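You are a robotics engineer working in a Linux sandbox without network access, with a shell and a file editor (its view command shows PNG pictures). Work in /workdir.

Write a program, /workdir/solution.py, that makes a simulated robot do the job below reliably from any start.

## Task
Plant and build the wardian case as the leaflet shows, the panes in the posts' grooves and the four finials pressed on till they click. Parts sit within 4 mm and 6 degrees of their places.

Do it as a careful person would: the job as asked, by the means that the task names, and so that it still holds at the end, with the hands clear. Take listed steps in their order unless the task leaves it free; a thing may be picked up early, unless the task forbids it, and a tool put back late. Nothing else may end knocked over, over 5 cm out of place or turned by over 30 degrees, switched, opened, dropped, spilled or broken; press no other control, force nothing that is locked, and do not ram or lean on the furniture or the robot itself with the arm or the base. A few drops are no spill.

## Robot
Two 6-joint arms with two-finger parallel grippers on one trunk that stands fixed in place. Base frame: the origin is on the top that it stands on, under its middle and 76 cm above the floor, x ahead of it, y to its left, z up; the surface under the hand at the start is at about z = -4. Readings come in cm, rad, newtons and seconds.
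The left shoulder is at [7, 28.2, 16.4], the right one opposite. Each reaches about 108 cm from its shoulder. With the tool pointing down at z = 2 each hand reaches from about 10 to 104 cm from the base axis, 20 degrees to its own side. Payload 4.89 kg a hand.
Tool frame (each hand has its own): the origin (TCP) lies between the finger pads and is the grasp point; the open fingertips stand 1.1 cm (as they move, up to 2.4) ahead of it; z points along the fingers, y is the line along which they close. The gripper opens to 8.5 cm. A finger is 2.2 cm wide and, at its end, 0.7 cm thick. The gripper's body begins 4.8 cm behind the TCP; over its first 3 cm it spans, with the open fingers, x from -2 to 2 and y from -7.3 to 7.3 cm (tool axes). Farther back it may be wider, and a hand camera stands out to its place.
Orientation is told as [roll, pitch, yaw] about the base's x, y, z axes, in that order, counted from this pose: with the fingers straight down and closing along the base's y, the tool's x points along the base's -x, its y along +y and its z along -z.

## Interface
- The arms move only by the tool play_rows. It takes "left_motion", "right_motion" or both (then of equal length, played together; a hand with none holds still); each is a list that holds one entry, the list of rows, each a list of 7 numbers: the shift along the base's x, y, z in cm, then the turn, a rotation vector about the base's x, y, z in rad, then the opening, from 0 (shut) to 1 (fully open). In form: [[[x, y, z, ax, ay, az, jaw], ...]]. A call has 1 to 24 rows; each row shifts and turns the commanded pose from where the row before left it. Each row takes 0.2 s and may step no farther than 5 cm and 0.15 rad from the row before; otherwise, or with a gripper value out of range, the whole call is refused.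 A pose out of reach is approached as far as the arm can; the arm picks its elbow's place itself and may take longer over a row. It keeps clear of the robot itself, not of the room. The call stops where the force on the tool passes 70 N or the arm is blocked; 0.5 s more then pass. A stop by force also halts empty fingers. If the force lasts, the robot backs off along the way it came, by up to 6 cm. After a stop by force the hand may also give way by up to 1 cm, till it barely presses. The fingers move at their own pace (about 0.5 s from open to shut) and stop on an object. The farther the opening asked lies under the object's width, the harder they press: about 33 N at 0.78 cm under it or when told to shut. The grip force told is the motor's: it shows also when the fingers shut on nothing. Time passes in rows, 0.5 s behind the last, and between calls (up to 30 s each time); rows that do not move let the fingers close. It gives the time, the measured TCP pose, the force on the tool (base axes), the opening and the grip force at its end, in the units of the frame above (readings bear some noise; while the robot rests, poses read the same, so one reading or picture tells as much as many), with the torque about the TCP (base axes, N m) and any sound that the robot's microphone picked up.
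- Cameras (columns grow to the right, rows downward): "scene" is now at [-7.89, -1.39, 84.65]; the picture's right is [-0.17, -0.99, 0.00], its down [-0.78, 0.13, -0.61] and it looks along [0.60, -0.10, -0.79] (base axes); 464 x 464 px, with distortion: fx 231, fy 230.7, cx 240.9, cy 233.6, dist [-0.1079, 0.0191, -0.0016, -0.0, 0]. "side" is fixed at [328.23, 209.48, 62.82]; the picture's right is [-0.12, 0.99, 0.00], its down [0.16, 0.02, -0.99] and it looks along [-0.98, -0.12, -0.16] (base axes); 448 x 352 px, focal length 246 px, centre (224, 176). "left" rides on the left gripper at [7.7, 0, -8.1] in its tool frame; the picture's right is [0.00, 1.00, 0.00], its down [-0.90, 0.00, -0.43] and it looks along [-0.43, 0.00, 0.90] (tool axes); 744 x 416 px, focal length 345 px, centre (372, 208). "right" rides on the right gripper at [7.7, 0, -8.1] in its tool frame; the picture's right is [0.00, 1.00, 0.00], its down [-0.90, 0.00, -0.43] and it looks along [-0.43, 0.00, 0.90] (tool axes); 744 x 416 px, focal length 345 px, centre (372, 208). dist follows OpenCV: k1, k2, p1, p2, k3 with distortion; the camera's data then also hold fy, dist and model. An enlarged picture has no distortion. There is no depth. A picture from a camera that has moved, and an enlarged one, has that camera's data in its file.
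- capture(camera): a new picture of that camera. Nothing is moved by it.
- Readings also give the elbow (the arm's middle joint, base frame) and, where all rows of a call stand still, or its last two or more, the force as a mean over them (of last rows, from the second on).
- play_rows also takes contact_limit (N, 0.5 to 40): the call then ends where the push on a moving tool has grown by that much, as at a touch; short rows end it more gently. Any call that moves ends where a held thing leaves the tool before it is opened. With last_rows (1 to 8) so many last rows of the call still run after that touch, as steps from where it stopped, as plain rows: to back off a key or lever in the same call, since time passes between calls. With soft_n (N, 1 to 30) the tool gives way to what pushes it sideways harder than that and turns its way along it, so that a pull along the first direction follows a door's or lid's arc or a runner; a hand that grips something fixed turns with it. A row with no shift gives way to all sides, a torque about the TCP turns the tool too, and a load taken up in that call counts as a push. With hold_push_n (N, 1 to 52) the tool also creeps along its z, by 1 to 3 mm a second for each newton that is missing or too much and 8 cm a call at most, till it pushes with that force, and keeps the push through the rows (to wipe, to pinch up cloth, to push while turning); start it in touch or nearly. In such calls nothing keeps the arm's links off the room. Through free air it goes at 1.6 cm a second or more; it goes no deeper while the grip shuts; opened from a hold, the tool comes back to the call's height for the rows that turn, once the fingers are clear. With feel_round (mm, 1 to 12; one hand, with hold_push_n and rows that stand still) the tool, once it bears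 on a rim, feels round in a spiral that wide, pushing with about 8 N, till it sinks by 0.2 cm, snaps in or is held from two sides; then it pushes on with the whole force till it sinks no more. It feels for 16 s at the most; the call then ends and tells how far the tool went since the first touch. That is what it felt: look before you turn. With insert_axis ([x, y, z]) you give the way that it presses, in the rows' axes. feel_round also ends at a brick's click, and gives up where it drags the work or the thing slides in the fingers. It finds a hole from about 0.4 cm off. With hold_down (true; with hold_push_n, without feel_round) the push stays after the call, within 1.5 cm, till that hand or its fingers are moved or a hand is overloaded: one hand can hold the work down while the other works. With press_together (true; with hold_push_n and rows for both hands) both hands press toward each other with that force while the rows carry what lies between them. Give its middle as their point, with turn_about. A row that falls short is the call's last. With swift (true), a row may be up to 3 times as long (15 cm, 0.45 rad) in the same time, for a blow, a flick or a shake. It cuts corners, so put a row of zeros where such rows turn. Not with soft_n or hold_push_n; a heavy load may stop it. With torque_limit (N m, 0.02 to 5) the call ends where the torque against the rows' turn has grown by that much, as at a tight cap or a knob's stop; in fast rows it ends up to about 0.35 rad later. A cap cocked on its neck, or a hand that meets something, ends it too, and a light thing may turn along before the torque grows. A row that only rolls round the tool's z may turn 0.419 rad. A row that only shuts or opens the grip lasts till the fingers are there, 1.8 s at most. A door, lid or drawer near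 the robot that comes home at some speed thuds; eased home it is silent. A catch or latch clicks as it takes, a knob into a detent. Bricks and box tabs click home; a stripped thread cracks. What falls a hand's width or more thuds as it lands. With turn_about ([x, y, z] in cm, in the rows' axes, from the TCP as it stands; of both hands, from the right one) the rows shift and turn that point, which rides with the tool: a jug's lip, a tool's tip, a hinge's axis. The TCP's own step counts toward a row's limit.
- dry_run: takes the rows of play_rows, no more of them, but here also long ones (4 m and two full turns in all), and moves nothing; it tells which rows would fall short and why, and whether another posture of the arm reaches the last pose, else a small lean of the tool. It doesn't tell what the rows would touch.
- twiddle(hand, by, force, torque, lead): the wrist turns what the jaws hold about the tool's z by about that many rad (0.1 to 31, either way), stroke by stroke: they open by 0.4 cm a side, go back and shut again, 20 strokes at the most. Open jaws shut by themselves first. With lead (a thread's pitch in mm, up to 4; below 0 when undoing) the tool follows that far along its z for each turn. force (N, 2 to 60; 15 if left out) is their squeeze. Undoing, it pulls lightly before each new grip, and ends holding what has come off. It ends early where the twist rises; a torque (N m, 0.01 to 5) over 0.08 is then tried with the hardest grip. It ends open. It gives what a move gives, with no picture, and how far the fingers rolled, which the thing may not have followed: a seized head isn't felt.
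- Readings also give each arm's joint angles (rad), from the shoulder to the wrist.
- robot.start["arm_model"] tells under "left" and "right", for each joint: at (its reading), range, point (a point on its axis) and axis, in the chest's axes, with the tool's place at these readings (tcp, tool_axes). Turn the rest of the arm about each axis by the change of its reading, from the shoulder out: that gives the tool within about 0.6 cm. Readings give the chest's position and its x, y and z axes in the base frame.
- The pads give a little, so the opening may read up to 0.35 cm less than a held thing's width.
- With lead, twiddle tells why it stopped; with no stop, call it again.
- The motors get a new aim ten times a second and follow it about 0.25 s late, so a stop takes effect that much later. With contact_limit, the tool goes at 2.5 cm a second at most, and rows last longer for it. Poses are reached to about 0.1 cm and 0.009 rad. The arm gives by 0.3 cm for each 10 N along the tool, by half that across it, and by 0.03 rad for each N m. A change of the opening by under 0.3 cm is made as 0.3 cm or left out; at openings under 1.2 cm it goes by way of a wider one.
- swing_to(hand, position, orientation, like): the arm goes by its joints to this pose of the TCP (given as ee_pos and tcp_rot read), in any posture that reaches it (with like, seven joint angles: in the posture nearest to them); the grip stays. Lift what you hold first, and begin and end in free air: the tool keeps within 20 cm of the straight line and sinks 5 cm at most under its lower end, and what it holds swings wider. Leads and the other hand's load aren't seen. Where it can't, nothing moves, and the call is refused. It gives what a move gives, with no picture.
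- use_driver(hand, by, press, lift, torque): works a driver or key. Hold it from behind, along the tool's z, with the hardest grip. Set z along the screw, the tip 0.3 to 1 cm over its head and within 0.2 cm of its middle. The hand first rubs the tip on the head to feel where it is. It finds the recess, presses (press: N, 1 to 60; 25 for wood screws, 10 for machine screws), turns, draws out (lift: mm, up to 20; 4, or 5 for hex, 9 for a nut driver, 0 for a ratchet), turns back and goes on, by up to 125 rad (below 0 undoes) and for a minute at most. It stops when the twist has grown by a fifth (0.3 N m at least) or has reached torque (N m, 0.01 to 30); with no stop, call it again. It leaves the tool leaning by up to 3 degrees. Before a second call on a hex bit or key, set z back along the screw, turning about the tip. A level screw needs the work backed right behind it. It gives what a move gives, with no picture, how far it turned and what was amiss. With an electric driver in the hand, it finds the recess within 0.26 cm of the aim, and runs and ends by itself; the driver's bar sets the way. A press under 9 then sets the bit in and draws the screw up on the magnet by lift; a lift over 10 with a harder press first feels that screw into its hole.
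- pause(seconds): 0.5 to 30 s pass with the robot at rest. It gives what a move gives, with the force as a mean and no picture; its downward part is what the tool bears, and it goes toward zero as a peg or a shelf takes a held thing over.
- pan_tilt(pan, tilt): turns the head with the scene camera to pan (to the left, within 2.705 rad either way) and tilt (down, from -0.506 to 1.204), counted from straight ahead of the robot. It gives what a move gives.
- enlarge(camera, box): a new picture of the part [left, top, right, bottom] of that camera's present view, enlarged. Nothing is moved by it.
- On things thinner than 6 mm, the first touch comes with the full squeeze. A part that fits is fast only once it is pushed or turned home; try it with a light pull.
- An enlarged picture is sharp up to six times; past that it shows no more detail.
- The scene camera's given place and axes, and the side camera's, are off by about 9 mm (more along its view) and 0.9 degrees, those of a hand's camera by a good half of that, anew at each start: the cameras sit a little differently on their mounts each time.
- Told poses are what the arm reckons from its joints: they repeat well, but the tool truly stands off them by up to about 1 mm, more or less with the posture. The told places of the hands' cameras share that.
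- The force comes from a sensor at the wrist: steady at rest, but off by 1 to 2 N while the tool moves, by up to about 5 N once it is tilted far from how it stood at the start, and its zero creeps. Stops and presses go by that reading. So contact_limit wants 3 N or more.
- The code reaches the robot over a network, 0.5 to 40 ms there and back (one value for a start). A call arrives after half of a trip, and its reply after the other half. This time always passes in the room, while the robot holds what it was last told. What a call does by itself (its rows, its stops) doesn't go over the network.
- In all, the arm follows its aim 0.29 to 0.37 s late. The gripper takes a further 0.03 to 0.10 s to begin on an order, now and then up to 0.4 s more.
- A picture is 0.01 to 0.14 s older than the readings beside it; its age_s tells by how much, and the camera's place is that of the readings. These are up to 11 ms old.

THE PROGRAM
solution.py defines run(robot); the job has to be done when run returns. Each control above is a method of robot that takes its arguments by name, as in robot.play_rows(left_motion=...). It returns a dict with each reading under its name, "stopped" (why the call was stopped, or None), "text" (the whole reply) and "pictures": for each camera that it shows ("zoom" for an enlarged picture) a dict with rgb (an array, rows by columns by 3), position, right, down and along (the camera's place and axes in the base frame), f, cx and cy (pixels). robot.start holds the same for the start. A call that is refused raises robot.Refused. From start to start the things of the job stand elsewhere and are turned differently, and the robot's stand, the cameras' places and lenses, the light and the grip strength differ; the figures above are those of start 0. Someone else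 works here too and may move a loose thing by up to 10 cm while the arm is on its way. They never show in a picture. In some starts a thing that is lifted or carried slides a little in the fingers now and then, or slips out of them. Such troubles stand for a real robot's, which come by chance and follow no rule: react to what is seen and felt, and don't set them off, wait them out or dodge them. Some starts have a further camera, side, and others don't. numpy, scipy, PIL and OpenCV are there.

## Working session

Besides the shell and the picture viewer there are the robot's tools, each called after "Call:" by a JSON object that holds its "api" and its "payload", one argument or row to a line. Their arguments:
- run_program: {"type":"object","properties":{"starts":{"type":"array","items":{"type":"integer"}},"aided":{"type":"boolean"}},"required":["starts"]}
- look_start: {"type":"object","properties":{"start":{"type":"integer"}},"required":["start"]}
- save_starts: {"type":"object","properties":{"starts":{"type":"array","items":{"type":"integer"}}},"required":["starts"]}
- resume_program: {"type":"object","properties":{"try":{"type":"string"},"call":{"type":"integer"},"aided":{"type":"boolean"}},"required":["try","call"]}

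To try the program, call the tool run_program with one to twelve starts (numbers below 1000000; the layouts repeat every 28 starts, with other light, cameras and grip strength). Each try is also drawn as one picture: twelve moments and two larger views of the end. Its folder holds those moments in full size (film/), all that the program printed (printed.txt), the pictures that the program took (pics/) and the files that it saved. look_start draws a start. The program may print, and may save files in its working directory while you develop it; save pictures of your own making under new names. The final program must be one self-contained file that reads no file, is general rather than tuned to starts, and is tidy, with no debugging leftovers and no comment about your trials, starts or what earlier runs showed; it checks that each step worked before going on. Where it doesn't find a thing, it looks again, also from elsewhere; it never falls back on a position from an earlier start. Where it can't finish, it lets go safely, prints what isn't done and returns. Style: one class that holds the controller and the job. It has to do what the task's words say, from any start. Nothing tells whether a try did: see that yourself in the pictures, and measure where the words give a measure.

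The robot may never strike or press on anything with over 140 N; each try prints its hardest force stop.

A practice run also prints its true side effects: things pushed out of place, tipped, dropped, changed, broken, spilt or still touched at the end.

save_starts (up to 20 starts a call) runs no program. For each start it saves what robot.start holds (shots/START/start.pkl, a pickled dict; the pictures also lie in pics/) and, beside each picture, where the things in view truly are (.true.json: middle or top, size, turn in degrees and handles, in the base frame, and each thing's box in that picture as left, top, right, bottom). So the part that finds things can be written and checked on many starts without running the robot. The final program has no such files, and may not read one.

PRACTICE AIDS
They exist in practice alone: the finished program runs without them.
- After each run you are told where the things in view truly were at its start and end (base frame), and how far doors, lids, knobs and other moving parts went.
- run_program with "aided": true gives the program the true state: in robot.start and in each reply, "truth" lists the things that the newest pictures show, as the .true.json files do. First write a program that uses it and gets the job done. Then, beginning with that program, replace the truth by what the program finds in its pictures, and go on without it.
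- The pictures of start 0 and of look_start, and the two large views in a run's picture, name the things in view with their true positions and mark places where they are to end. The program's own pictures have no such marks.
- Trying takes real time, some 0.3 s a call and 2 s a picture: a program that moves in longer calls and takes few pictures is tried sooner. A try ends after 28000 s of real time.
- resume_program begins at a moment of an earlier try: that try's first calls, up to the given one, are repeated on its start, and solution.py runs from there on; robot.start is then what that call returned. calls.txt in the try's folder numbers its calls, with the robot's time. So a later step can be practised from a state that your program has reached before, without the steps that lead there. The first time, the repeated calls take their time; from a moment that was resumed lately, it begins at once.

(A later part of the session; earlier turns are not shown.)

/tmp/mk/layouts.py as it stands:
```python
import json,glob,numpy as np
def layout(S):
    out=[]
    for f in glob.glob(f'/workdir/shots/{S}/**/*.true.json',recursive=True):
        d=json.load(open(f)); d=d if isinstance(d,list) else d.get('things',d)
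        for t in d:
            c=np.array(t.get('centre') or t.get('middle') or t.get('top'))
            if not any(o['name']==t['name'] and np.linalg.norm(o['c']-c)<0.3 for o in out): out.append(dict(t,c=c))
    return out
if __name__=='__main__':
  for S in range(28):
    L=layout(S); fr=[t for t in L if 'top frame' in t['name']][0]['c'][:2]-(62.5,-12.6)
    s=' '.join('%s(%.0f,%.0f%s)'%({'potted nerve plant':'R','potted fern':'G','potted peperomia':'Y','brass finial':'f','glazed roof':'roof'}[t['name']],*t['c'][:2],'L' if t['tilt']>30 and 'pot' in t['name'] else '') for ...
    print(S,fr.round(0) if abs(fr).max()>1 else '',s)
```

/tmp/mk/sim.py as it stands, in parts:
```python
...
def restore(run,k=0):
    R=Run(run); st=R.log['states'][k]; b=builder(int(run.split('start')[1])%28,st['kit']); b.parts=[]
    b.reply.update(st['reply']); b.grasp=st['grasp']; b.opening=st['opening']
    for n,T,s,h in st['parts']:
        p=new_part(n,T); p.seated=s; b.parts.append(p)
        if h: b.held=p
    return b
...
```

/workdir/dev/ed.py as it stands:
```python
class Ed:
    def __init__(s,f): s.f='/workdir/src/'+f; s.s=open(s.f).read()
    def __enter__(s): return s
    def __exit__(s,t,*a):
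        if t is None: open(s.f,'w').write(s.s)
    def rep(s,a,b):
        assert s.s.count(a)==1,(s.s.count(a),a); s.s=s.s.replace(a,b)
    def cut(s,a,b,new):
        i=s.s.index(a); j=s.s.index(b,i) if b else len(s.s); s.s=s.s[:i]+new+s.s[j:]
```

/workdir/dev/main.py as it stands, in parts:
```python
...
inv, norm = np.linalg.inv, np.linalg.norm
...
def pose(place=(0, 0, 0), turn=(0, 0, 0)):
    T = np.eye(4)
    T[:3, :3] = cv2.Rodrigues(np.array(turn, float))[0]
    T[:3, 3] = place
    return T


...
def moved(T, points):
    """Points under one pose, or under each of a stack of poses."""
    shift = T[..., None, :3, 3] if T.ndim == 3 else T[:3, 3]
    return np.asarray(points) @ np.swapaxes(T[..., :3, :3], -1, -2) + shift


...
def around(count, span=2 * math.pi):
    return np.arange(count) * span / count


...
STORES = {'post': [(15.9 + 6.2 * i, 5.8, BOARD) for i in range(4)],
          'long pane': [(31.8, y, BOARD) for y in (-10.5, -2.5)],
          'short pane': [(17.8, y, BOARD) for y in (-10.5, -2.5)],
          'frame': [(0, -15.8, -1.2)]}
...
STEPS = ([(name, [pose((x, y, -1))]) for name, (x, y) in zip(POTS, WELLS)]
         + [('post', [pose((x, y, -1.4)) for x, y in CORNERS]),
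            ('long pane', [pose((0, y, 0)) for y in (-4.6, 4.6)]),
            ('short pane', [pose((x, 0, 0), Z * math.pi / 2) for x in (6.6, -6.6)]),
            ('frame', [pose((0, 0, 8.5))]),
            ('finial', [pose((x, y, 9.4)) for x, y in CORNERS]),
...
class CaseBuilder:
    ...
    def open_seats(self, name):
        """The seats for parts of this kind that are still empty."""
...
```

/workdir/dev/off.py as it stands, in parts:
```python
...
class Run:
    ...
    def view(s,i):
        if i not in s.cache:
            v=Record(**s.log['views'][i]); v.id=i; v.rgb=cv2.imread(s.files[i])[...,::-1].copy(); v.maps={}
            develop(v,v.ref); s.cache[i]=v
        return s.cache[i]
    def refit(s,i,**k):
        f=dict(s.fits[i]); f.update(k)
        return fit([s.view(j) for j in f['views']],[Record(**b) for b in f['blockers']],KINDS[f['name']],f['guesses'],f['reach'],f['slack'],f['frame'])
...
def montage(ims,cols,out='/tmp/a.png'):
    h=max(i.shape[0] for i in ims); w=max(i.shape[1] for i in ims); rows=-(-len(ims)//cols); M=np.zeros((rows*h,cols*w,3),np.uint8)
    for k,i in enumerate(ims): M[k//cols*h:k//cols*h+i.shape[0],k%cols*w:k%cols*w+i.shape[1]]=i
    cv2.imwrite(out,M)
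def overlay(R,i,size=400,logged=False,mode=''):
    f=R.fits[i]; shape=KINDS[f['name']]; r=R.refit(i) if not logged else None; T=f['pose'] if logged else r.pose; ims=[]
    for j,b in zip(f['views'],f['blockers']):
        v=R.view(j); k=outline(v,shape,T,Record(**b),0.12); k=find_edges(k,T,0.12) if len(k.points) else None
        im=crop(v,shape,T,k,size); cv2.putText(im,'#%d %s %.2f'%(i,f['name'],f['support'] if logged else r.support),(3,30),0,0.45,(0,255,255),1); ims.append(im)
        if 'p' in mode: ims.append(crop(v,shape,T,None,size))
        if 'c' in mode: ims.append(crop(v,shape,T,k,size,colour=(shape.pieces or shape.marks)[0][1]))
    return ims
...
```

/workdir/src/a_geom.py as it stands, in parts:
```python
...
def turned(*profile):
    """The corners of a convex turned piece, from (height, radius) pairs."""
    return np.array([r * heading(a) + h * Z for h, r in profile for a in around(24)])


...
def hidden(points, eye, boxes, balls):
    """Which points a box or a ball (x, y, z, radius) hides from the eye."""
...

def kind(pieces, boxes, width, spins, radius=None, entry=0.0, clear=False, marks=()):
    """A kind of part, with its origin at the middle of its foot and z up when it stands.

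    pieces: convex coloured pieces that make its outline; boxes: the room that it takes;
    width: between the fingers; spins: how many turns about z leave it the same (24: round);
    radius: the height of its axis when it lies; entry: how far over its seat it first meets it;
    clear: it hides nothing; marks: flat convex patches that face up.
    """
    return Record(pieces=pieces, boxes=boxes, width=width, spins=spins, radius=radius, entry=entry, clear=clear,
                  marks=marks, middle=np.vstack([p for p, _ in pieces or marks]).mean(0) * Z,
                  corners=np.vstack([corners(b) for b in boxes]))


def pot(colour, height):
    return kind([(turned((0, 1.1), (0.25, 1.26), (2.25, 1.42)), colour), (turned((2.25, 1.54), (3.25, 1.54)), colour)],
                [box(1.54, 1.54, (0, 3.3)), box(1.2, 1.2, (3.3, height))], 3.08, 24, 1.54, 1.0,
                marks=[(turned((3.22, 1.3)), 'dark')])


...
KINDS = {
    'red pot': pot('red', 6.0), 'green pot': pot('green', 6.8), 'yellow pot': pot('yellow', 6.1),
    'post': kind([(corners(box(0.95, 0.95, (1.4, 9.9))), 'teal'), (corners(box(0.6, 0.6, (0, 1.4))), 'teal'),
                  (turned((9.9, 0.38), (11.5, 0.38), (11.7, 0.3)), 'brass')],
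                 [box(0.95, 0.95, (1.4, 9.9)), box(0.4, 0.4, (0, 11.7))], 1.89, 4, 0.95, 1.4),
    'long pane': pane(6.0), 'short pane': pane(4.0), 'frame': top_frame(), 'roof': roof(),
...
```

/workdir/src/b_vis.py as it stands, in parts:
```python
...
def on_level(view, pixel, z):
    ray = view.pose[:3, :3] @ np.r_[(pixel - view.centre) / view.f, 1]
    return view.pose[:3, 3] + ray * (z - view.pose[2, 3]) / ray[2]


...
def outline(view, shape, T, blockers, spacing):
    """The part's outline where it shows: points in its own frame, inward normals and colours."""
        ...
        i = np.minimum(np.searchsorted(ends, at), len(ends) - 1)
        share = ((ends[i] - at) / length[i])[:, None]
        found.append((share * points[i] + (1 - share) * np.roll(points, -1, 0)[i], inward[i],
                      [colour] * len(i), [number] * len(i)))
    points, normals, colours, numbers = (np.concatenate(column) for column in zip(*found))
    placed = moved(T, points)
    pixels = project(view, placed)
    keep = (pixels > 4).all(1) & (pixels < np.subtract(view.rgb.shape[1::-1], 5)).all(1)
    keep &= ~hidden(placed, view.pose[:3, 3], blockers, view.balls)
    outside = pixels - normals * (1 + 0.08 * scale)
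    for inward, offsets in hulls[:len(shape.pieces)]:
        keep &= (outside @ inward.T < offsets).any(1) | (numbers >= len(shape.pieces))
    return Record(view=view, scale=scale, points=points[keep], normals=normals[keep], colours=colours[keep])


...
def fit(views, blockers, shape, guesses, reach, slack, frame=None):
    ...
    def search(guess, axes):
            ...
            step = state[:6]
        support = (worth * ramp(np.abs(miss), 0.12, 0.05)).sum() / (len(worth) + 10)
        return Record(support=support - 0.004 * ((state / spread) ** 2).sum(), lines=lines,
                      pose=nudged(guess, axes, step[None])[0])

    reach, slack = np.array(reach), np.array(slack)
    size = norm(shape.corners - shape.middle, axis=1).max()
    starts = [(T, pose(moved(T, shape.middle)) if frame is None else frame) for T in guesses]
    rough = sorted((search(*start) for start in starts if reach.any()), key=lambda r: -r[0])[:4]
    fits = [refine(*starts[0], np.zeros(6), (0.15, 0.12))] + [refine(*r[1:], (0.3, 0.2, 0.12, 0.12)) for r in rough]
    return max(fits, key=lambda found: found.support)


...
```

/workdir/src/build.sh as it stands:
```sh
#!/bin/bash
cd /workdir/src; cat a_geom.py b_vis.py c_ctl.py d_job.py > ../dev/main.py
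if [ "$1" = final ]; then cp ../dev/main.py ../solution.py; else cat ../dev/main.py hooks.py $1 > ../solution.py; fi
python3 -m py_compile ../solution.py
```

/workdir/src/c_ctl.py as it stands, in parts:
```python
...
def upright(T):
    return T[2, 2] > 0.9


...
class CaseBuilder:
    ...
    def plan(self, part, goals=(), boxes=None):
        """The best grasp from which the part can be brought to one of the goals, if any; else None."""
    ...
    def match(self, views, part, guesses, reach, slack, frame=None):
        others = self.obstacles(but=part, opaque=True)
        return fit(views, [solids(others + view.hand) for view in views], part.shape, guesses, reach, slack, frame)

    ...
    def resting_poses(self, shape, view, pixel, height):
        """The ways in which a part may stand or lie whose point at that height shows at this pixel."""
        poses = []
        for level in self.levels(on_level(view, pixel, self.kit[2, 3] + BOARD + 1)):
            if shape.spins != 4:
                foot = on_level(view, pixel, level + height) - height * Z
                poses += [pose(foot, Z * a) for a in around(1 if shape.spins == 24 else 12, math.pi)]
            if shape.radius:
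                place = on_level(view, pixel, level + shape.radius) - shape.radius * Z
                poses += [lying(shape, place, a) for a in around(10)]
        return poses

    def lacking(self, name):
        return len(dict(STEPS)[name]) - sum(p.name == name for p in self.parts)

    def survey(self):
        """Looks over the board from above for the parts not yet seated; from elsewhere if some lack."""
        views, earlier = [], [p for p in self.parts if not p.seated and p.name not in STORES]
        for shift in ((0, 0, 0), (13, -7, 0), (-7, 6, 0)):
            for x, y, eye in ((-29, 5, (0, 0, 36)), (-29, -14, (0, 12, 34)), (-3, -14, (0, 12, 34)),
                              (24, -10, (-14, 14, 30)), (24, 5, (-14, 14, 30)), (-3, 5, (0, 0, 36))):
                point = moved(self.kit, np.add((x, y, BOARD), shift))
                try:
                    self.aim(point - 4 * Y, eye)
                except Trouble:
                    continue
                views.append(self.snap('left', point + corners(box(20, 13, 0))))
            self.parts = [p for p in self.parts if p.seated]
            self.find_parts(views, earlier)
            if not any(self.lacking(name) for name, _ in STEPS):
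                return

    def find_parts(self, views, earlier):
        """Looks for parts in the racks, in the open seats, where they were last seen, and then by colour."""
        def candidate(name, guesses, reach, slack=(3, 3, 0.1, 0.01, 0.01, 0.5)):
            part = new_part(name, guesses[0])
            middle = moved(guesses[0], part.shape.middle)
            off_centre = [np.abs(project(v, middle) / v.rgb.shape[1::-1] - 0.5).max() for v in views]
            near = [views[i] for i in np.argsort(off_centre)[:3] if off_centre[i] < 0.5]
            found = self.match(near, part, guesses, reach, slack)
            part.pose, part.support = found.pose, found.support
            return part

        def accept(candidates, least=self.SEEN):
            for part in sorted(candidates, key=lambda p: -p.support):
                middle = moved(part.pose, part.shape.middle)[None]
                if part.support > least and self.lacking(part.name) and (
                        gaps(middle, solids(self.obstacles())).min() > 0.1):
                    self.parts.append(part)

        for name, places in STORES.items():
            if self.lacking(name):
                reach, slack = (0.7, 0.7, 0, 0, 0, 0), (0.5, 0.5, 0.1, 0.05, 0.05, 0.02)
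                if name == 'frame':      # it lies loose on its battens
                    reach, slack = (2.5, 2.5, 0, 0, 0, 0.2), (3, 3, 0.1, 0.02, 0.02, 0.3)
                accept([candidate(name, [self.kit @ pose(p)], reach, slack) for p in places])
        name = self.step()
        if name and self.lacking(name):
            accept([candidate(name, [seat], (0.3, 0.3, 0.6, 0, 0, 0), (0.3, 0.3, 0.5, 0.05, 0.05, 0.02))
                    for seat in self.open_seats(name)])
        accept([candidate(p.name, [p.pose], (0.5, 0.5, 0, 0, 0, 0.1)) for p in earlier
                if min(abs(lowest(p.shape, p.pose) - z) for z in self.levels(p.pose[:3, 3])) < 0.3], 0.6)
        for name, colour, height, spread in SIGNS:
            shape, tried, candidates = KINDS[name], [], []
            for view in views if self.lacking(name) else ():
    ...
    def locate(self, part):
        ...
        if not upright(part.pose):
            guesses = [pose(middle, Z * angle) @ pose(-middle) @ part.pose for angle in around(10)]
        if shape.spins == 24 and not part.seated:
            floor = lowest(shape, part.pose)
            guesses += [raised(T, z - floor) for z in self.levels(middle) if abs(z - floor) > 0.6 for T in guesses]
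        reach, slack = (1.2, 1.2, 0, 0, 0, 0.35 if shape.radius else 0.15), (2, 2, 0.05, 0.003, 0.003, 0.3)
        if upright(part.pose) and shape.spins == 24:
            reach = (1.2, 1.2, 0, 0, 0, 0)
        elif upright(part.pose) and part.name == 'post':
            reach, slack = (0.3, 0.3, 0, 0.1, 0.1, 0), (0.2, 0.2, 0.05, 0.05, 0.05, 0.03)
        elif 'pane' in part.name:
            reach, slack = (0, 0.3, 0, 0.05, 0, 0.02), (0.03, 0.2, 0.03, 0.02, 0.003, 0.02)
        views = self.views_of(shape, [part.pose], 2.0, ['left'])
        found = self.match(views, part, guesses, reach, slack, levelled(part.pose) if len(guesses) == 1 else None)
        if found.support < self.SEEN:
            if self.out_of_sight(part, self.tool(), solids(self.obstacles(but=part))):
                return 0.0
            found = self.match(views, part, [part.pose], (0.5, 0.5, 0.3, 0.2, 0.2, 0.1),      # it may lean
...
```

```bash
cd /workdir; cat dev/mock.py; cat dev/lg.py
```

```text
"""kinematic mock of the whole job: planning only"""
import sys,time,copy,io,contextlib
from sim import *
from layouts import layout
NM={'potted nerve plant':'red pot','potted fern':'green pot','potted peperomia':'yellow pot','brass finial':'finial','glazed roof':'roof'}
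class Mock(CaseBuilder):
    def setup(s,S,seed):
        b=builder(S); s.reply=b.reply; rng=s.rng=np.random.default_rng(seed*100+S); s.t=0; s.events=[]; s.worst=9
        L=layout(S); fr=[t for t in L if 'top frame' in t['name']][0]['c']; s.kit=pose((fr[0],fr[1]+15.8,-0.4))
        s.parts=[new_part(n,s.kit@pose(p)) for n in STORES for p in STORES[n]]
        for t in L:
            if t['name'] in NM:
                n=NM[t['name']]; sh=KINDS[n]; c=t['c']; lev=s.kit[2,3]+(BOARD if abs(c[0]-s.kit[0,3])<39 and -22<c[1]-s.kit[1,3]<10 else TABLE)
                yaw=math.radians(t['yaw'])
                if t['tilt']>30:
                    for _ in range(50):
                        a=yaw+(rng.integers(4) if n=='finial' else 1)*math.pi/2; T=lying(sh,np.r_[c[:2],lev]-(0 if n=='finial' else 1.3)*heading(a),a)
                        if gaps(moved(T,sh.corners),solids(s.obstacles()[1:] if lev<-3 else s.obstacles()[2:])).min()>-0.2: break
                else: T=pose((*c[:2],lev),Z*yaw)
                s.parts.append(new_part(n,T))
        while s.lacking('finial'):
            p=new_part('finial',pose((rng.uniform(25,80),rng.uniform(-15,15),0)))
            if s.shove(p,10): s.parts.append(p)
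        if seed>1:
            loose=[p for p in s.parts if p.name not in STORES]
            for i in rng.choice(len(loose),3,replace=False): s.shove(loose[i],10)
        s.q=s.inverse(pose((60,3,25),Y*math.pi)); s.set_pose()
    def shove(s,p,dist):
        for _ in range(60):
            c=p.pose[:3,3]+heading(s.rng.uniform(0,7))*s.rng.uniform(2,dist); lv=s.levels(c); k=moved(inv(s.kit),c)
            if c[0]<18.5 or k[1]>13.5 or k[1]<-26: continue
            for lev in lv:
                if lev>-1: continue
                a=s.rng.uniform(0,7); T=lying(p.shape,np.r_[c[:2],lev],a) if not upright(p.pose) or p.name=='finial' else pose((*c[:2],lev),Z*a)
                pts=moved(T,np.vstack([skin(b,0.7) for b in p.shape.boxes])); pts[:,2]=np.maximum(pts[:,2],lev+0.6)
                kk=moved(inv(s.kit),pts)
                if lev>-3 and not((abs(kk[:,0])<39)&(kk[:,1]<10)&(kk[:,1]>-22)).all(): continue
                if gaps(pts,solids(s.obstacles(but=p))).min()>0.5: p.pose=T; return True
    def set_pose(s):
        T=s.forward(s.q)[0]; s.reply['left_ee_pos']=T[:3,3]; s.reply['left_tcp_rot']=Rotation.from_matrix(T[:3,:3]*(-1,1,-1)).as_euler('xyz')
        j=np.zeros(7); j[s.arms['left'].used]=s.q; s.reply['left_joint angles']=j
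    def play(s,steps,side='left',**o):
        T=s.tool(); s.t+=0.5*math.ceil(len(steps)/24)
        for st in steps:
            st=np.array(st,float); assert norm(st[:3])<=5 and norm(st[3:])<=0.15,st
            P=T[:3,3]+st[:3]; T=pose(turn=st[3:])@T; T[:3,3]=P; s.t+=max(0.2,norm(st[:3])/2.5 if o else 0)
            for _ in range(8):
                F,pts,ax=s.forward(s.q); m=step_between(F,T)*(1,1,1,30,30,30)
                if abs(m).max()<0.003: break
                J=np.c_[np.cross(ax,F[:3,3]-pts),30*ax]; s.q=s.q+np.linalg.solve(J@J.T+0.01*np.eye(6),J@m)
            else: s.events.append('IK!')
            if s.check:
                r=s.room(T,s.q,max(s.opening,s.reply['left_grip_width']),solids(s.obstacles(but=s.target)[3:]))
                if r<-0.3 and r<s.worst: s.worst=r; s.events.append('hit %.1f %s'%(r,s.target and s.target.name))
        s.set_pose(); s.reply['left_grip_width']=s.opening or s.width
        if o.get('contact_limit',0)>20: s.sounds+='snap'; return True
        return False
    target=None; check=False; width=0
    def plan(s,part,goals=(),*a,**k):
        r=super().plan(part,goals,*a,**k)
        if r: s.width=r.width
        return r
    def take(s,part,goals):
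        s.target=part; super().take(part,goals); s.before=s.tool()
        if s.width>part.shape.width+.2: s.events.append('w%.1f'%s.width)
    def lower(s,depth,limit,slow=1.0):
        if not s.held: return super().lower(depth,limit,slow)
        if sys._getframe(1).f_code.co_name=='feel_in' and limit!=6: return super().lower(depth,limit,slow)
        super().lower(depth-0.4 if depth<20 else s.HOVER,limit,slow); return True
    def sight_pins(s,seats): s.aim(s.kit[:3, 3] + (0, -3, 10), (0, 5, 22)); return seats
    def release(s): s.held.pose=s.tool()@s.grasp; return super().release()
    def locate(s,part): return 0
    def verify(s,part,guesses,*a,**k): return guesses[0]
    def set_aside(s,part,*a,**k):
        r=super().set_aside(part,*a,**k); s.events.append(('aside ' if r else 'NOaside ')+'%s(%.0f,%.0f)'%(part.name,*s.was[id(part)][:2,3])); return r
    def back_off(s):
        s.events.append('T:'+str(sys.exc_info()[1])); p=s.held; T=p and p.pose
        super().back_off()
    park_right_arm=find_kit=calibrate=lambda s:None
    def survey(s,*a): pass
    def inspect(s,*a): return False
def make(S,seed):
    m=Mock(FakeRobot(S)); m.setup(S,seed); m.was={id(p):p.pose.copy() for p in m.parts}; return m
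def one(S,seed,check=False):
    m=make(S,seed); m.check=check; t=time.process_time()
    try:
        with contextlib.redirect_stdout(io.StringIO()): m.build()
        r='ok'
    except Trouble as e: r='FAIL %s %s'%(e,[(p.name,p.pose[:3,3].round(1).tolist(),p.pose[:3,2].round(1).tolist()) for p in m.parts if p.name==m.step() and not p.seated][:2])
    return m,'%d/%d %s t%.0f cpu%.0f %s'%(S,seed,r,m.t,time.process_time()-t,' '.join(dict.fromkeys(m.events)))
def job(a): return one(*a)[1]
if __name__=='__main__':
    import multiprocessing as mp
    L=[(S,seed,'check' in sys.argv) for seed in eval(sys.argv[2]) for S in eval(sys.argv[1])]; bad=0
    with mp.Pool(2) as p:
        for r in p.imap(job,L):
            bad+='FAIL' in r
            if 'q' not in sys.argv or 'FAIL' in r or 'T:' in r or 'hit' in r or 'IK!' in r: print(r,flush=True)
    print(bad,'of',len(L),'failed')
def tr(s,goal,least=0,slid=0):
    print=lambda *a: sys.stderr.write(' '.join(map(str,a))+'\n')
    print('start',s.joints(),s.tool()[:3,3],'goal',s.inverse(goal),goal[:3,3],goal[:3,2])
    boxes=solids(s.obstacles()); load=s.load(slid) if s.held else None; start=s.tool()
    for lift in (0,6,15,26):
        level, stations = min(start[2, 3], goal[2, 3]) + lift, [s.joints()]
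        for T in (T for T in (start, goal) if T[2, 3] < level):
            over = (s.inverse(pose((-back, 0, level - T[2, 3])) @ T) for back in (0, 4, 8, 14))
            stations += itertools.islice((joints for joints in over if joints is not None), 1)
        path,poses=s.joint_path(stations+[s.inverse(goal)])
        print(lift,len(stations),np.array([s.room(T,j,1.5,boxes,load=load) for j,T in zip(path,poses)]).round(1)[::2])
    print(np.array([T[:3,3] for T in poses])[::8].round(0).tolist())
def dbg_travel():
    old=Mock.travel
    def t(s,*a,**k):
        try: old(s,*a,**k)
        except Trouble: tr(s,*a,**k); raise
    Mock.travel=t
import sys,re
# lg.py RUN [t0 t1] [q]: compact log; q = only the noteworthy lines
r=sys.argv[1]; a=[x for x in sys.argv[2:] if x!='q']; q='q' in sys.argv; t0,t1=(map(float,a) if a else (0,1e9)); prev=None; last=''
for l in open(f'/workdir/runs/{r}/log.txt'):
    try: t=float(l.split()[0])
    except: continue
    if not t0<=t<=t1: continue
    l=re.sub(r'\s+',' ',l.strip()).replace('[ ','[').replace(' ]',']').replace('stopped in ','').replace('(left hand): the force on the tool changed by as much as','touch')
    m=re.match(r'(\S+) fit#(\d+) (\w+) (.*?) sup (\S+) (\[.*?\]) (\[.*?\]) yaw (\S+) tilt (\S+)(?: err (\[.*?\]) tyaw (\S+) tilt (\S+))?',l)
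    if m:
        e=max(abs(float(x)) for x in m[10][1:-1].split()) if m[10] else 0
        if m[3].endswith('0'): prev=float(m[5]); continue
        used=prev is None or float(m[5])>prev+0.06
        s=f"{t:.0f} #{m[2]} {m[3]} {m[4]} {'' if prev is None else '%.2f/'%prev}{m[5]} {m[6]}"+(f" {m[7]} yaw {m[8]} tilt {m[9]} err {m[10]} {m[11]} {m[12]}" if used else '')
        note=(prev is not None and used) or (used and e>0.17) or max(prev or 0,float(m[5]))<0.47; prev=None
        if note or not q: print(s)
    elif 'seat_one' in l and 'TROUBLE' not in l or ' put call' in l or 'make_room call' in l: continue
    elif q and (' tool ' in l or 'touch {}' in l or 'take call' in l or ' kit ' in l or 'find_kit' in l or 'calibrate' in l or 'survey call' in l or 'lacking {}' in l or 'snap' in l or 'click_home call' in l): continue
    else: print(l[:230])
```

```bash
cd /workdir/dev; cat > e12.py <<'EOF'
from ed import Ed
with Ed('c_ctl.py') as e:
    e.rep('''            if shape.spins != 4:
                foot = on_level(view, pixel, level + height) - height * Z
                poses += [pose(foot, Z * a) for a in around(1 if shape.spins == 24 else 12, math.pi)]
''','''            foot = on_level(view, pixel, level + height) - height * Z
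            poses += [pose(foot, Z * a) for a in around({2: 12, 4: 3, 24: 1}[shape.spins], 2 * math.pi / shape.spins)]
''')
    e.rep('''    def lacking(self, name):
''','''    def in_store(self, part):
        return upright(part.pose) and any(norm(moved(self.kit, place) - part.pose[:3, 3]) < 1.8
                                          for place in STORES.get(part.name, ()))

    def lacking(self, name):
''')
    e.rep("if not p.seated and p.name not in STORES]","if not p.seated and not self.in_store(p)]")
    e.rep('''        def candidate(name, guesses, reach, slack=(3, 3, 0.1, 0.01, 0.01, 0.5)):''',
          '''        def candidate(name, guesses, reach, slack=(3, 3, 0.1, 0.01, 0.01, 0.5), frame=None):''')
    e.rep("found = self.match(near, part, guesses, reach, slack)\n","found = self.match(near, part, guesses, reach, slack, frame)\n")
    e.rep('''                accept([candidate(name, [self.kit @ pose(p)], reach, slack) for p in places])
''','''                elif name == 'post':      # it may lean in its socket
                    reach, slack = (0.3, 0.3, 0, 0.2, 0.2, 0), (0.4, 0.4, 0.1, 0.15, 0.15, 0.02)
                accept([candidate(name, [T], reach, slack, T) for T in (self.kit @ pose(p) for p in places)])
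''')
    e.rep("elif upright(part.pose) and part.name == 'post':\n            reach, slack = (0.3","elif part.name == 'post' and self.in_store(part):\n            reach, slack = (0.3")
with Ed('b_vis.py') as e:
    e.rep('''    rough = sorted((search(*start) for start in starts if reach.any()), key=lambda r: -r[0])[:4]
''','''    rough = sorted((search(*start) for start in starts if reach.any()), key=lambda r: -r[0])
    rough = rough[:4] + [r for r in rough[4:] if upright(r[1])][:1]
''')
EOF
python3 e12.py && ../src/build.sh
cat > fp.py <<'EOF'
"""offline find_parts on the survey that follows trouble state k"""
from sim import *
import time
def survey_views(R,first,n=6):
    return [R.view(i) for i in range(first,first+n)]
if __name__=='__main__':
    run,k,first=sys.argv[1],int(sys.argv[2]),int(sys.argv[3]); n=int(sys.argv[4]) if len(sys.argv)>4 else 6
    R=Run(run); b=restore(run,k); b.held=None
    earlier=[p for p in b.parts if not p.seated and not b.in_store(p)]
    b.parts=[p for p in b.parts if p.seated]
    V=survey_views(R,first,n); t=time.process_time(); b.find_parts(V,earlier)
    print(run,'cpu %.1f'%(time.process_time()-t),'lacking',{n:b.lacking(n) for n,_ in STEPS if b.lacking(n)})
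    T=[t for v in V for t in v.truth]
    for p in b.parts:
        if not p.seated and (p.name=='post' or 'pot' in p.name or 'all' in sys.argv):
            c=moved(p.pose,p.shape.middle); tt=min(T,key=lambda t:norm(c-t['centre']))
            print('  ',p.name,'%.2f'%p.support,c,'tilt %.0f yaw %.0f'%(math.degrees(math.acos(min(1,p.pose[2,2]))),math.degrees(math.atan2(p.pose[1,0],p.pose[0,0]))),tt['name'],tt['centre'],tt['tilt'],tt['yaw'],'plan',bool(b.plan(p,b.open_seats(p.name))))
EOF
for r in 143 147 149 151; do echo == $r; grep -n "TROUBLE\|survey call" ../runs/026_start$r/log.txt | cut -c1-150 | head -12; done
```

```text
== 143
5:  44.8 survey call 23
28: 152.8  TROUBLE seat_one forced drop
30: 157.0 survey call 72
93: 346.8  TROUBLE seat_one forced drop
95: 351.1 survey call 197
111: 481.1  TROUBLE seat_one no post was found
113: 484.3 survey call 251
116: 545.6  TROUBLE seat_one no post was found
118: 574.2 survey call 281
121: 632.0  TROUBLE seat_one no post was found
123: 655.0 survey call 311
126: 711.6  TROUBLE seat_one no post was found
== 147
5:  47.1 survey call 24
28: 158.8  TROUBLE seat_one forced drop
30: 163.1 survey call 76
40: 204.0   TROUBLE set_aside forced drop
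42: 208.3 survey call 102
155: 559.2  TROUBLE seat_one forced drop
157: 563.5 survey call 311
163: 586.2   TROUBLE take the post is not where it was
165: 589.2 survey call 327
168: 658.7  TROUBLE seat_one no post was found
170: 691.6 survey call 357
173: 756.9  TROUBLE seat_one no post was found
== 149
5:  45.1 survey call 23
35: 186.1  TROUBLE seat_one forced drop
37: 190.4 survey call 91
60: 270.3    TROUBLE take the yellow pot could not be reached
62: 273.6 survey call 138
124: 463.7  TROUBLE seat_one forced drop
126: 468.0 survey call 259
129: 532.0  TROUBLE seat_one no post was found
131: 559.6 survey call 293
134: 621.7  TROUBLE seat_one no post was found
136: 650.5 survey call 327
139: 708.1  TROUBLE seat_one no post was found
== 151
5:  47.4 survey call 23
28: 155.4  TROUBLE seat_one forced drop
30: 159.6 survey call 75
106: 387.7  TROUBLE seat_one forced drop
108: 391.9 survey call 225
111: 448.7  TROUBLE seat_one no post was found
113: 470.3 survey call 255
116: 526.0  TROUBLE seat_one no post was found
118: 551.6 survey call 285
124: 571.1   TROUBLE take the post is not where it was
126: 574.2 survey call 301
132: 590.2  TROUBLE seat_one there is no room to take the post
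```

```bash
cd /workdir/dev; export OMP_NUM_THREADS=1 OPENBLAS_NUM_THREADS=1; python3 - <<'EOF'
from off import *
for r in (143,147,149,151):
    R=Run('026_start%d'%r); print(r,[(i,v['call']) for i,v in enumerate(R.log['views']) if i and v['camera']=='left' and abs(v['f']-345)<120][:40], len(R.log['states']))
EOF
```

```text
143 [] 8
147 [(32, 95), (40, 121), (41, 126)] 9
149 [] 9
151 [(62, 217)] 8
```

```bash
cd /workdir/dev; export OMP_NUM_THREADS=1 OPENBLAS_NUM_THREADS=1; (python3 fp.py 026_start143 1 57; python3 fp.py 026_start147 2 85) > /tmp/o1 2>&1 & (python3 fp.py 026_start149 2 75; python3 fp.py 026_start151 1 63) > /tmp/o2 2>&1; wait; cat /tmp/o1 /tmp/o2
```

```text
026_start143 cpu 6.9 lacking {}
   post 0.80 [97.03  9.07  6.81] tilt 0 yaw -0 corner post [97.0, 9.0, 3.1] 0 -180.0 plan True
   post 0.85 [88.49  7.04  6.79] tilt 0 yaw 1 corner post [88.4, 7.0, 3.1] 0 180.0 plan True
026_start147 cpu 2.6 lacking {}
   post 0.91 [97.04 10.69  6.77] tilt 10 yaw -0 corner post [97.0, 9.9, 3.0] 10 -180.0 plan True
026_start149 cpu 5.3 lacking {}
   post 0.80 [94.22 11.92  6.7 ] tilt 0 yaw 1 corner post [94.3, 11.9, 3.1] 0 180.0 plan True
026_start151 cpu 2.4 lacking {}
   post 0.50 [94.67  7.52  6.  ] tilt 23 yaw 1 corner post [94.5, 7.5, 3.1] 0 180.0 plan True
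```

```bash
cd /workdir/dev; export OMP_NUM_THREADS=1 OPENBLAS_NUM_THREADS=1; python3 - <<'EOF'
from off import *
import collections
S=collections.defaultdict(list)
for d in sorted(glob.glob('/workdir/runs/02[456]_*')):
    R=Run(d.split('/')[-1])
    for i,f in enumerate(R.fits):
        if f['caller']=='candidate':
            kind='rack' if len(f['guesses'])==1 and f['name'] in STORES else 'colour' if len(f['guesses'])>1 else 'earlier'
            t=f['truth']; ok=None
            if t:
                c=moved(f['pose'],Z*{'post':5.85,'long pane':4.2,'short pane':4.2,'frame':0.4,'roof':3.2,'finial':1.35,'red pot':3.0,'green pot':3.4,'yellow pot':3.1}[f['name']])
                ok=norm(c-t['centre']-R.log['off'])<0.8
            S[f['name'],kind,ok].append(f['support'])
for k in sorted(S,key=str):
    v=np.array(S[k]); print(k,len(v),np.percentile(v,(0,5,25,50,75,95,100)))
EOF
```

```text
('finial', 'colour', np.False_) 444 [0.   0.   0.   0.26 0.38 0.8  0.93]
('finial', 'colour', np.True_) 162 [0.7  0.77 0.83 0.86 0.89 0.91 0.94]
('finial', 'earlier', None) 1 [0. 0. 0. 0. 0. 0. 0.]
('finial', 'earlier', np.False_) 95 [0.   0.07 0.33 0.85 0.87 0.9  0.91]
('finial', 'earlier', np.True_) 366 [0.19 0.77 0.84 0.87 0.89 0.92 0.93]
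('frame', 'rack', np.True_) 147 [0.68 0.74 0.77 0.8  0.82 0.87 0.88]
('green pot', 'colour', np.False_) 2 [0.75 0.75 0.75 0.75 0.75 0.75 0.75]
('green pot', 'colour', np.True_) 63 [0.66 0.69 0.73 0.75 0.77 0.87 0.91]
('green pot', 'earlier', np.False_) 20 [0.   0.   0.03 0.26 0.29 0.31 0.32]
('green pot', 'earlier', np.True_) 9 [0.7  0.71 0.75 0.76 0.79 0.91 0.91]
('long pane', 'rack', np.False_) 6 [0.08 0.08 0.11 0.23 0.28 0.67 0.8 ]
('long pane', 'rack', np.True_) 266 [0.7  0.74 0.79 0.82 0.85 0.88 0.92]
('post', 'colour', np.False_) 472 [0.07 0.13 0.19 0.23 0.3  0.34 0.47]
('post', 'rack', np.False_) 307 [0.07 0.11 0.14 0.17 0.23 0.4  0.78]
('post', 'rack', np.True_) 278 [0.23 0.25 0.75 0.79 0.82 0.84 0.86]
('red pot', 'colour', np.False_) 1 [0.6 0.6 0.6 0.6 0.6 0.6 0.6]
('red pot', 'colour', np.True_) 54 [0.6  0.63 0.68 0.69 0.72 0.77 0.91]
('red pot', 'earlier', np.False_) 43 [0.09 0.1  0.11 0.12 0.12 0.17 0.22]
('red pot', 'earlier', np.True_) 1 [0.77 0.77 0.77 0.77 0.77 0.77 0.77]
('roof', 'colour', np.False_) 581 [0.03 0.05 0.08 0.1  0.13 0.16 0.26]
('roof', 'colour', np.True_) 78 [0.66 0.67 0.7  0.75 0.78 0.8  0.82]
('roof', 'earlier', np.False_) 14 [0.06 0.11 0.17 0.18 0.22 0.29 0.31]
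('roof', 'earlier', np.True_) 129 [0.61 0.67 0.71 0.75 0.77 0.81 0.83]
('short pane', 'rack', np.False_) 3 [0.09 0.09 0.09 0.09 0.11 0.12 0.12]
('short pane', 'rack', np.True_) 275 [0.7  0.79 0.85 0.89 0.93 0.95 0.97]
('yellow pot', 'colour', np.False_) 484 [0.   0.   0.   0.09 0.21 0.28 0.48]
('yellow pot', 'colour', np.True_) 81 [0.39 0.47 0.53 0.57 0.58 0.61 0.65]
('yellow pot', 'earlier', np.False_) 2 [0.23 0.24 0.27 0.32 0.36 0.39 0.4 ]
('yellow pot', 'earlier', np.True_) 15 [0.48 0.49 0.56 0.59 0.59 0.64 0.64]
```

```bash
cd /workdir/dev; export OMP_NUM_THREADS=1 OPENBLAS_NUM_THREADS=1; cat > yp.py <<'EOF'
from off import *
L=[]
for d in sorted(glob.glob('/workdir/runs/02[0-6]_*')):
    try: R=Run(d.split('/')[-1])
    except Exception: continue
    for i,f in enumerate(R.fits):
        if f['name']=='yellow pot' and f['truth']:
            c=moved(f['pose'],Z*3.1); t=f['truth']
            if norm(c-t['centre']-R.log.get('off',0))<1.2 and np.any(f['reach']): L.append((f['support'],d.split('/')[-1],i,f['caller'],t['tilt'],t['centre']))
L.sort()
import collections
for c in set(l[3] for l in L): print(c,np.percentile([l[0] for l in L if l[3]==c],(0,5,25,50,75,100)))
for l in [l for l in L if l[3] in('candidate','locate')][:16]: print('%.2f'%l[0],*l[1:])
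pickle.dump(L,open('/tmp/yp.pkl','wb'))
EOF
python3 yp.py
```

```text
candidate [0.39 0.46 0.52 0.56 0.58 0.65]
locate [0.52 0.57 0.62 0.65 0.69 0.76]
held [0.55 0.6  0.64 0.67 0.7  0.74]
look [0.6  0.61 0.65 0.67 0.68 0.75]
0.39 024_start23 36 candidate 0 [29.9, 16.4, -0.9]
0.39 024_start23 89 candidate 0 [29.9, 16.4, -0.9]
0.41 021_start16 135 candidate 0 [28.2, 14.8, -0.9]
0.41 021_start16 162 candidate 0 [28.2, 14.8, -0.9]
0.44 024_start1 46 candidate 0 [61.4, 15.9, -0.9]
0.44 024_start1 101 candidate 0 [61.4, 15.9, -0.9]
0.45 021_start16 36 candidate 0 [28.2, 14.8, -0.9]
0.45 021_start16 89 candidate 0 [28.2, 14.8, -0.9]
0.46 021_start1 47 candidate 0 [61.4, 15.9, -0.9]
0.47 026_start160 85 candidate 0 [31.8, 21.1, -0.9]
0.47 026_start141 42 candidate 0 [61.4, 15.9, -0.9]
0.48 024_start18 104 candidate 0 [46.3, -5.2, 0.3]
0.48 026_start141 83 candidate 0 [61.4, 15.9, -0.9]
0.48 021_start18 99 candidate 0 [46.3, -5.2, 0.3]
0.48 021_start18 93 candidate 0 [46.3, -5.2, 0.3]
0.48 026_start141 75 candidate 0 [61.4, 15.9, -0.9]
```

```bash
cd /workdir/dev; export OMP_NUM_THREADS=1 OPENBLAS_NUM_THREADS=1; python3 - <<'EOF'
from off import *
ims=[]
for r,i in (('024_start23',36),('021_start16',135),('024_start1',46),('024_start18',104)):
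    R=Run(r); o=overlay(R,i,260,True,'pc'); ims+=o[:6]+[np.zeros((260,260,3),np.uint8)]*(6-len(o[:6]))
montage(ims,6)
EOF
```

```text
(no output)
```

View /tmp/a.png

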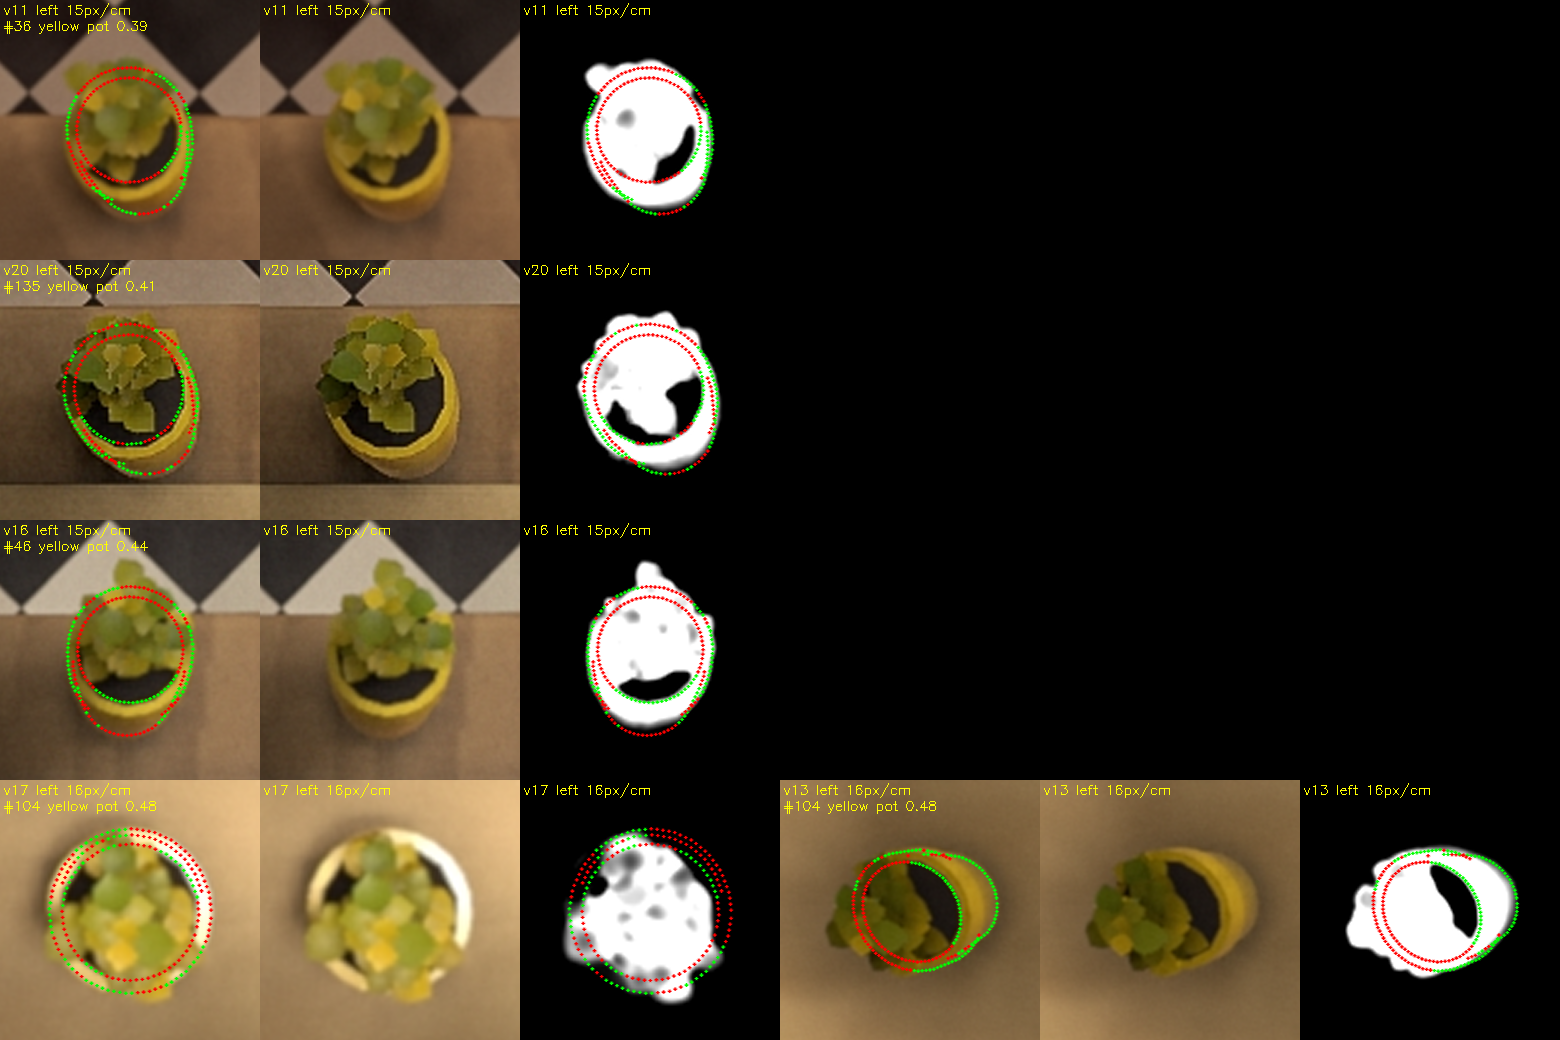

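```bash
cd /workdir/dev; export OMP_NUM_THREADS=1 OPENBLAS_NUM_THREADS=1; cat > e13.py <<'EOF'
from ed import Ed
with Ed('a_geom.py') as e:
    e.rep("def kind(pieces, boxes, width, spins, radius=None, entry=0.0, clear=False, marks=()):","def kind(pieces, boxes, width, spins, radius=None, entry=0.0, clear=False, marks=(), leaves=()):")
    e.rep('''    clear: it hides nothing; marks: flat convex patches that face up.
''','''    clear: it hides nothing; marks: flat convex patches that face up;
    leaves: balls (height, radius) on its axis that hide some of its own outline.
''')
    e.rep("                  marks=marks, middle=","                  marks=marks, leaves=leaves, middle=")
    e.rep("marks=[(turned((3.22, 1.3)), 'dark')])","marks=[(turned((3.22, 1.3)), 'dark')], leaves=[(4.7, 1.3)])")
with Ed('b_vis.py') as e:
    e.rep("    keep &= ~hidden(placed, view.pose[:3, 3], blockers, view.balls)\n",
          "    leaves = [(*moved(T, height * Z), radius) for height, radius in shape.leaves]\n    keep &= ~hidden(placed, view.pose[:3, 3], blockers, np.vstack([view.balls, *leaves]))\n")
EOF
python3 e13.py && ../src/build.sh
cat > yp2.py <<'EOF'
from off import *
import multiprocessing as mp, collections
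H={'red pot':3.0,'green pot':3.4,'yellow pot':3.1}
VAR=[(),[(4.7,1.1)],[(4.7,1.3)],[(4.8,1.5)]]
def work(d):
    R=Run(d); out=[]; seen=collections.Counter()
    for i,f in enumerate(R.fits):
        if f['name'] in H and f['truth'] and np.any(f['reach']):
            t=f['truth']; c0=moved(f['pose'],Z*H[f['name']])-t['centre']-R.log['off']; true=norm(c0)<1.2
            key=(f['name'],f['caller'],bool(true))
            seen[key]+=1
            if seen[key]>(2 if true else 3) or (not true and f['support']<0.2): continue
            row=[]
            for v in VAR:
                KINDS[f['name']].leaves=v; r=R.refit(i); e=moved(r.pose,Z*H[f['name']])-t['centre']-R.log['off']
                row.append((r.support,norm(e[:2]),abs(e[2]),upright(r.pose)==(t['tilt']<30)))
            out.append((key,d,i,row))
    return out
if __name__=='__main__':
    D=[d.split('/')[-1] for d in sorted(glob.glob('/workdir/runs/02[46]_*'))]
    with mp.Pool(2) as p: O=sum(p.map(work,D),[])
    pickle.dump(O,open('/tmp/yp2.pkl','wb'))
    S=collections.defaultdict(list)
    for key,d,i,row in O: S[key].append(row)
    for k in sorted(S):
        A=np.array(S[k],float); print(k,len(A))
        for j in range(len(VAR)): print('    sup',np.percentile(A[:,j,0],(0,10,50,100)),*(['xy',np.percentile(A[:,j,1],(50,90,100)),'z',np.percentile(A[:,j,2],(50,100)),'wrong',int((A[:,j,3]==0).sum())] if k[2] else []))
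EOF
time python3 yp2.py
```

```text
Still running in the background as job /tmp/bash_jobs.1000/d9732edfe2ae (pid 8397).
```

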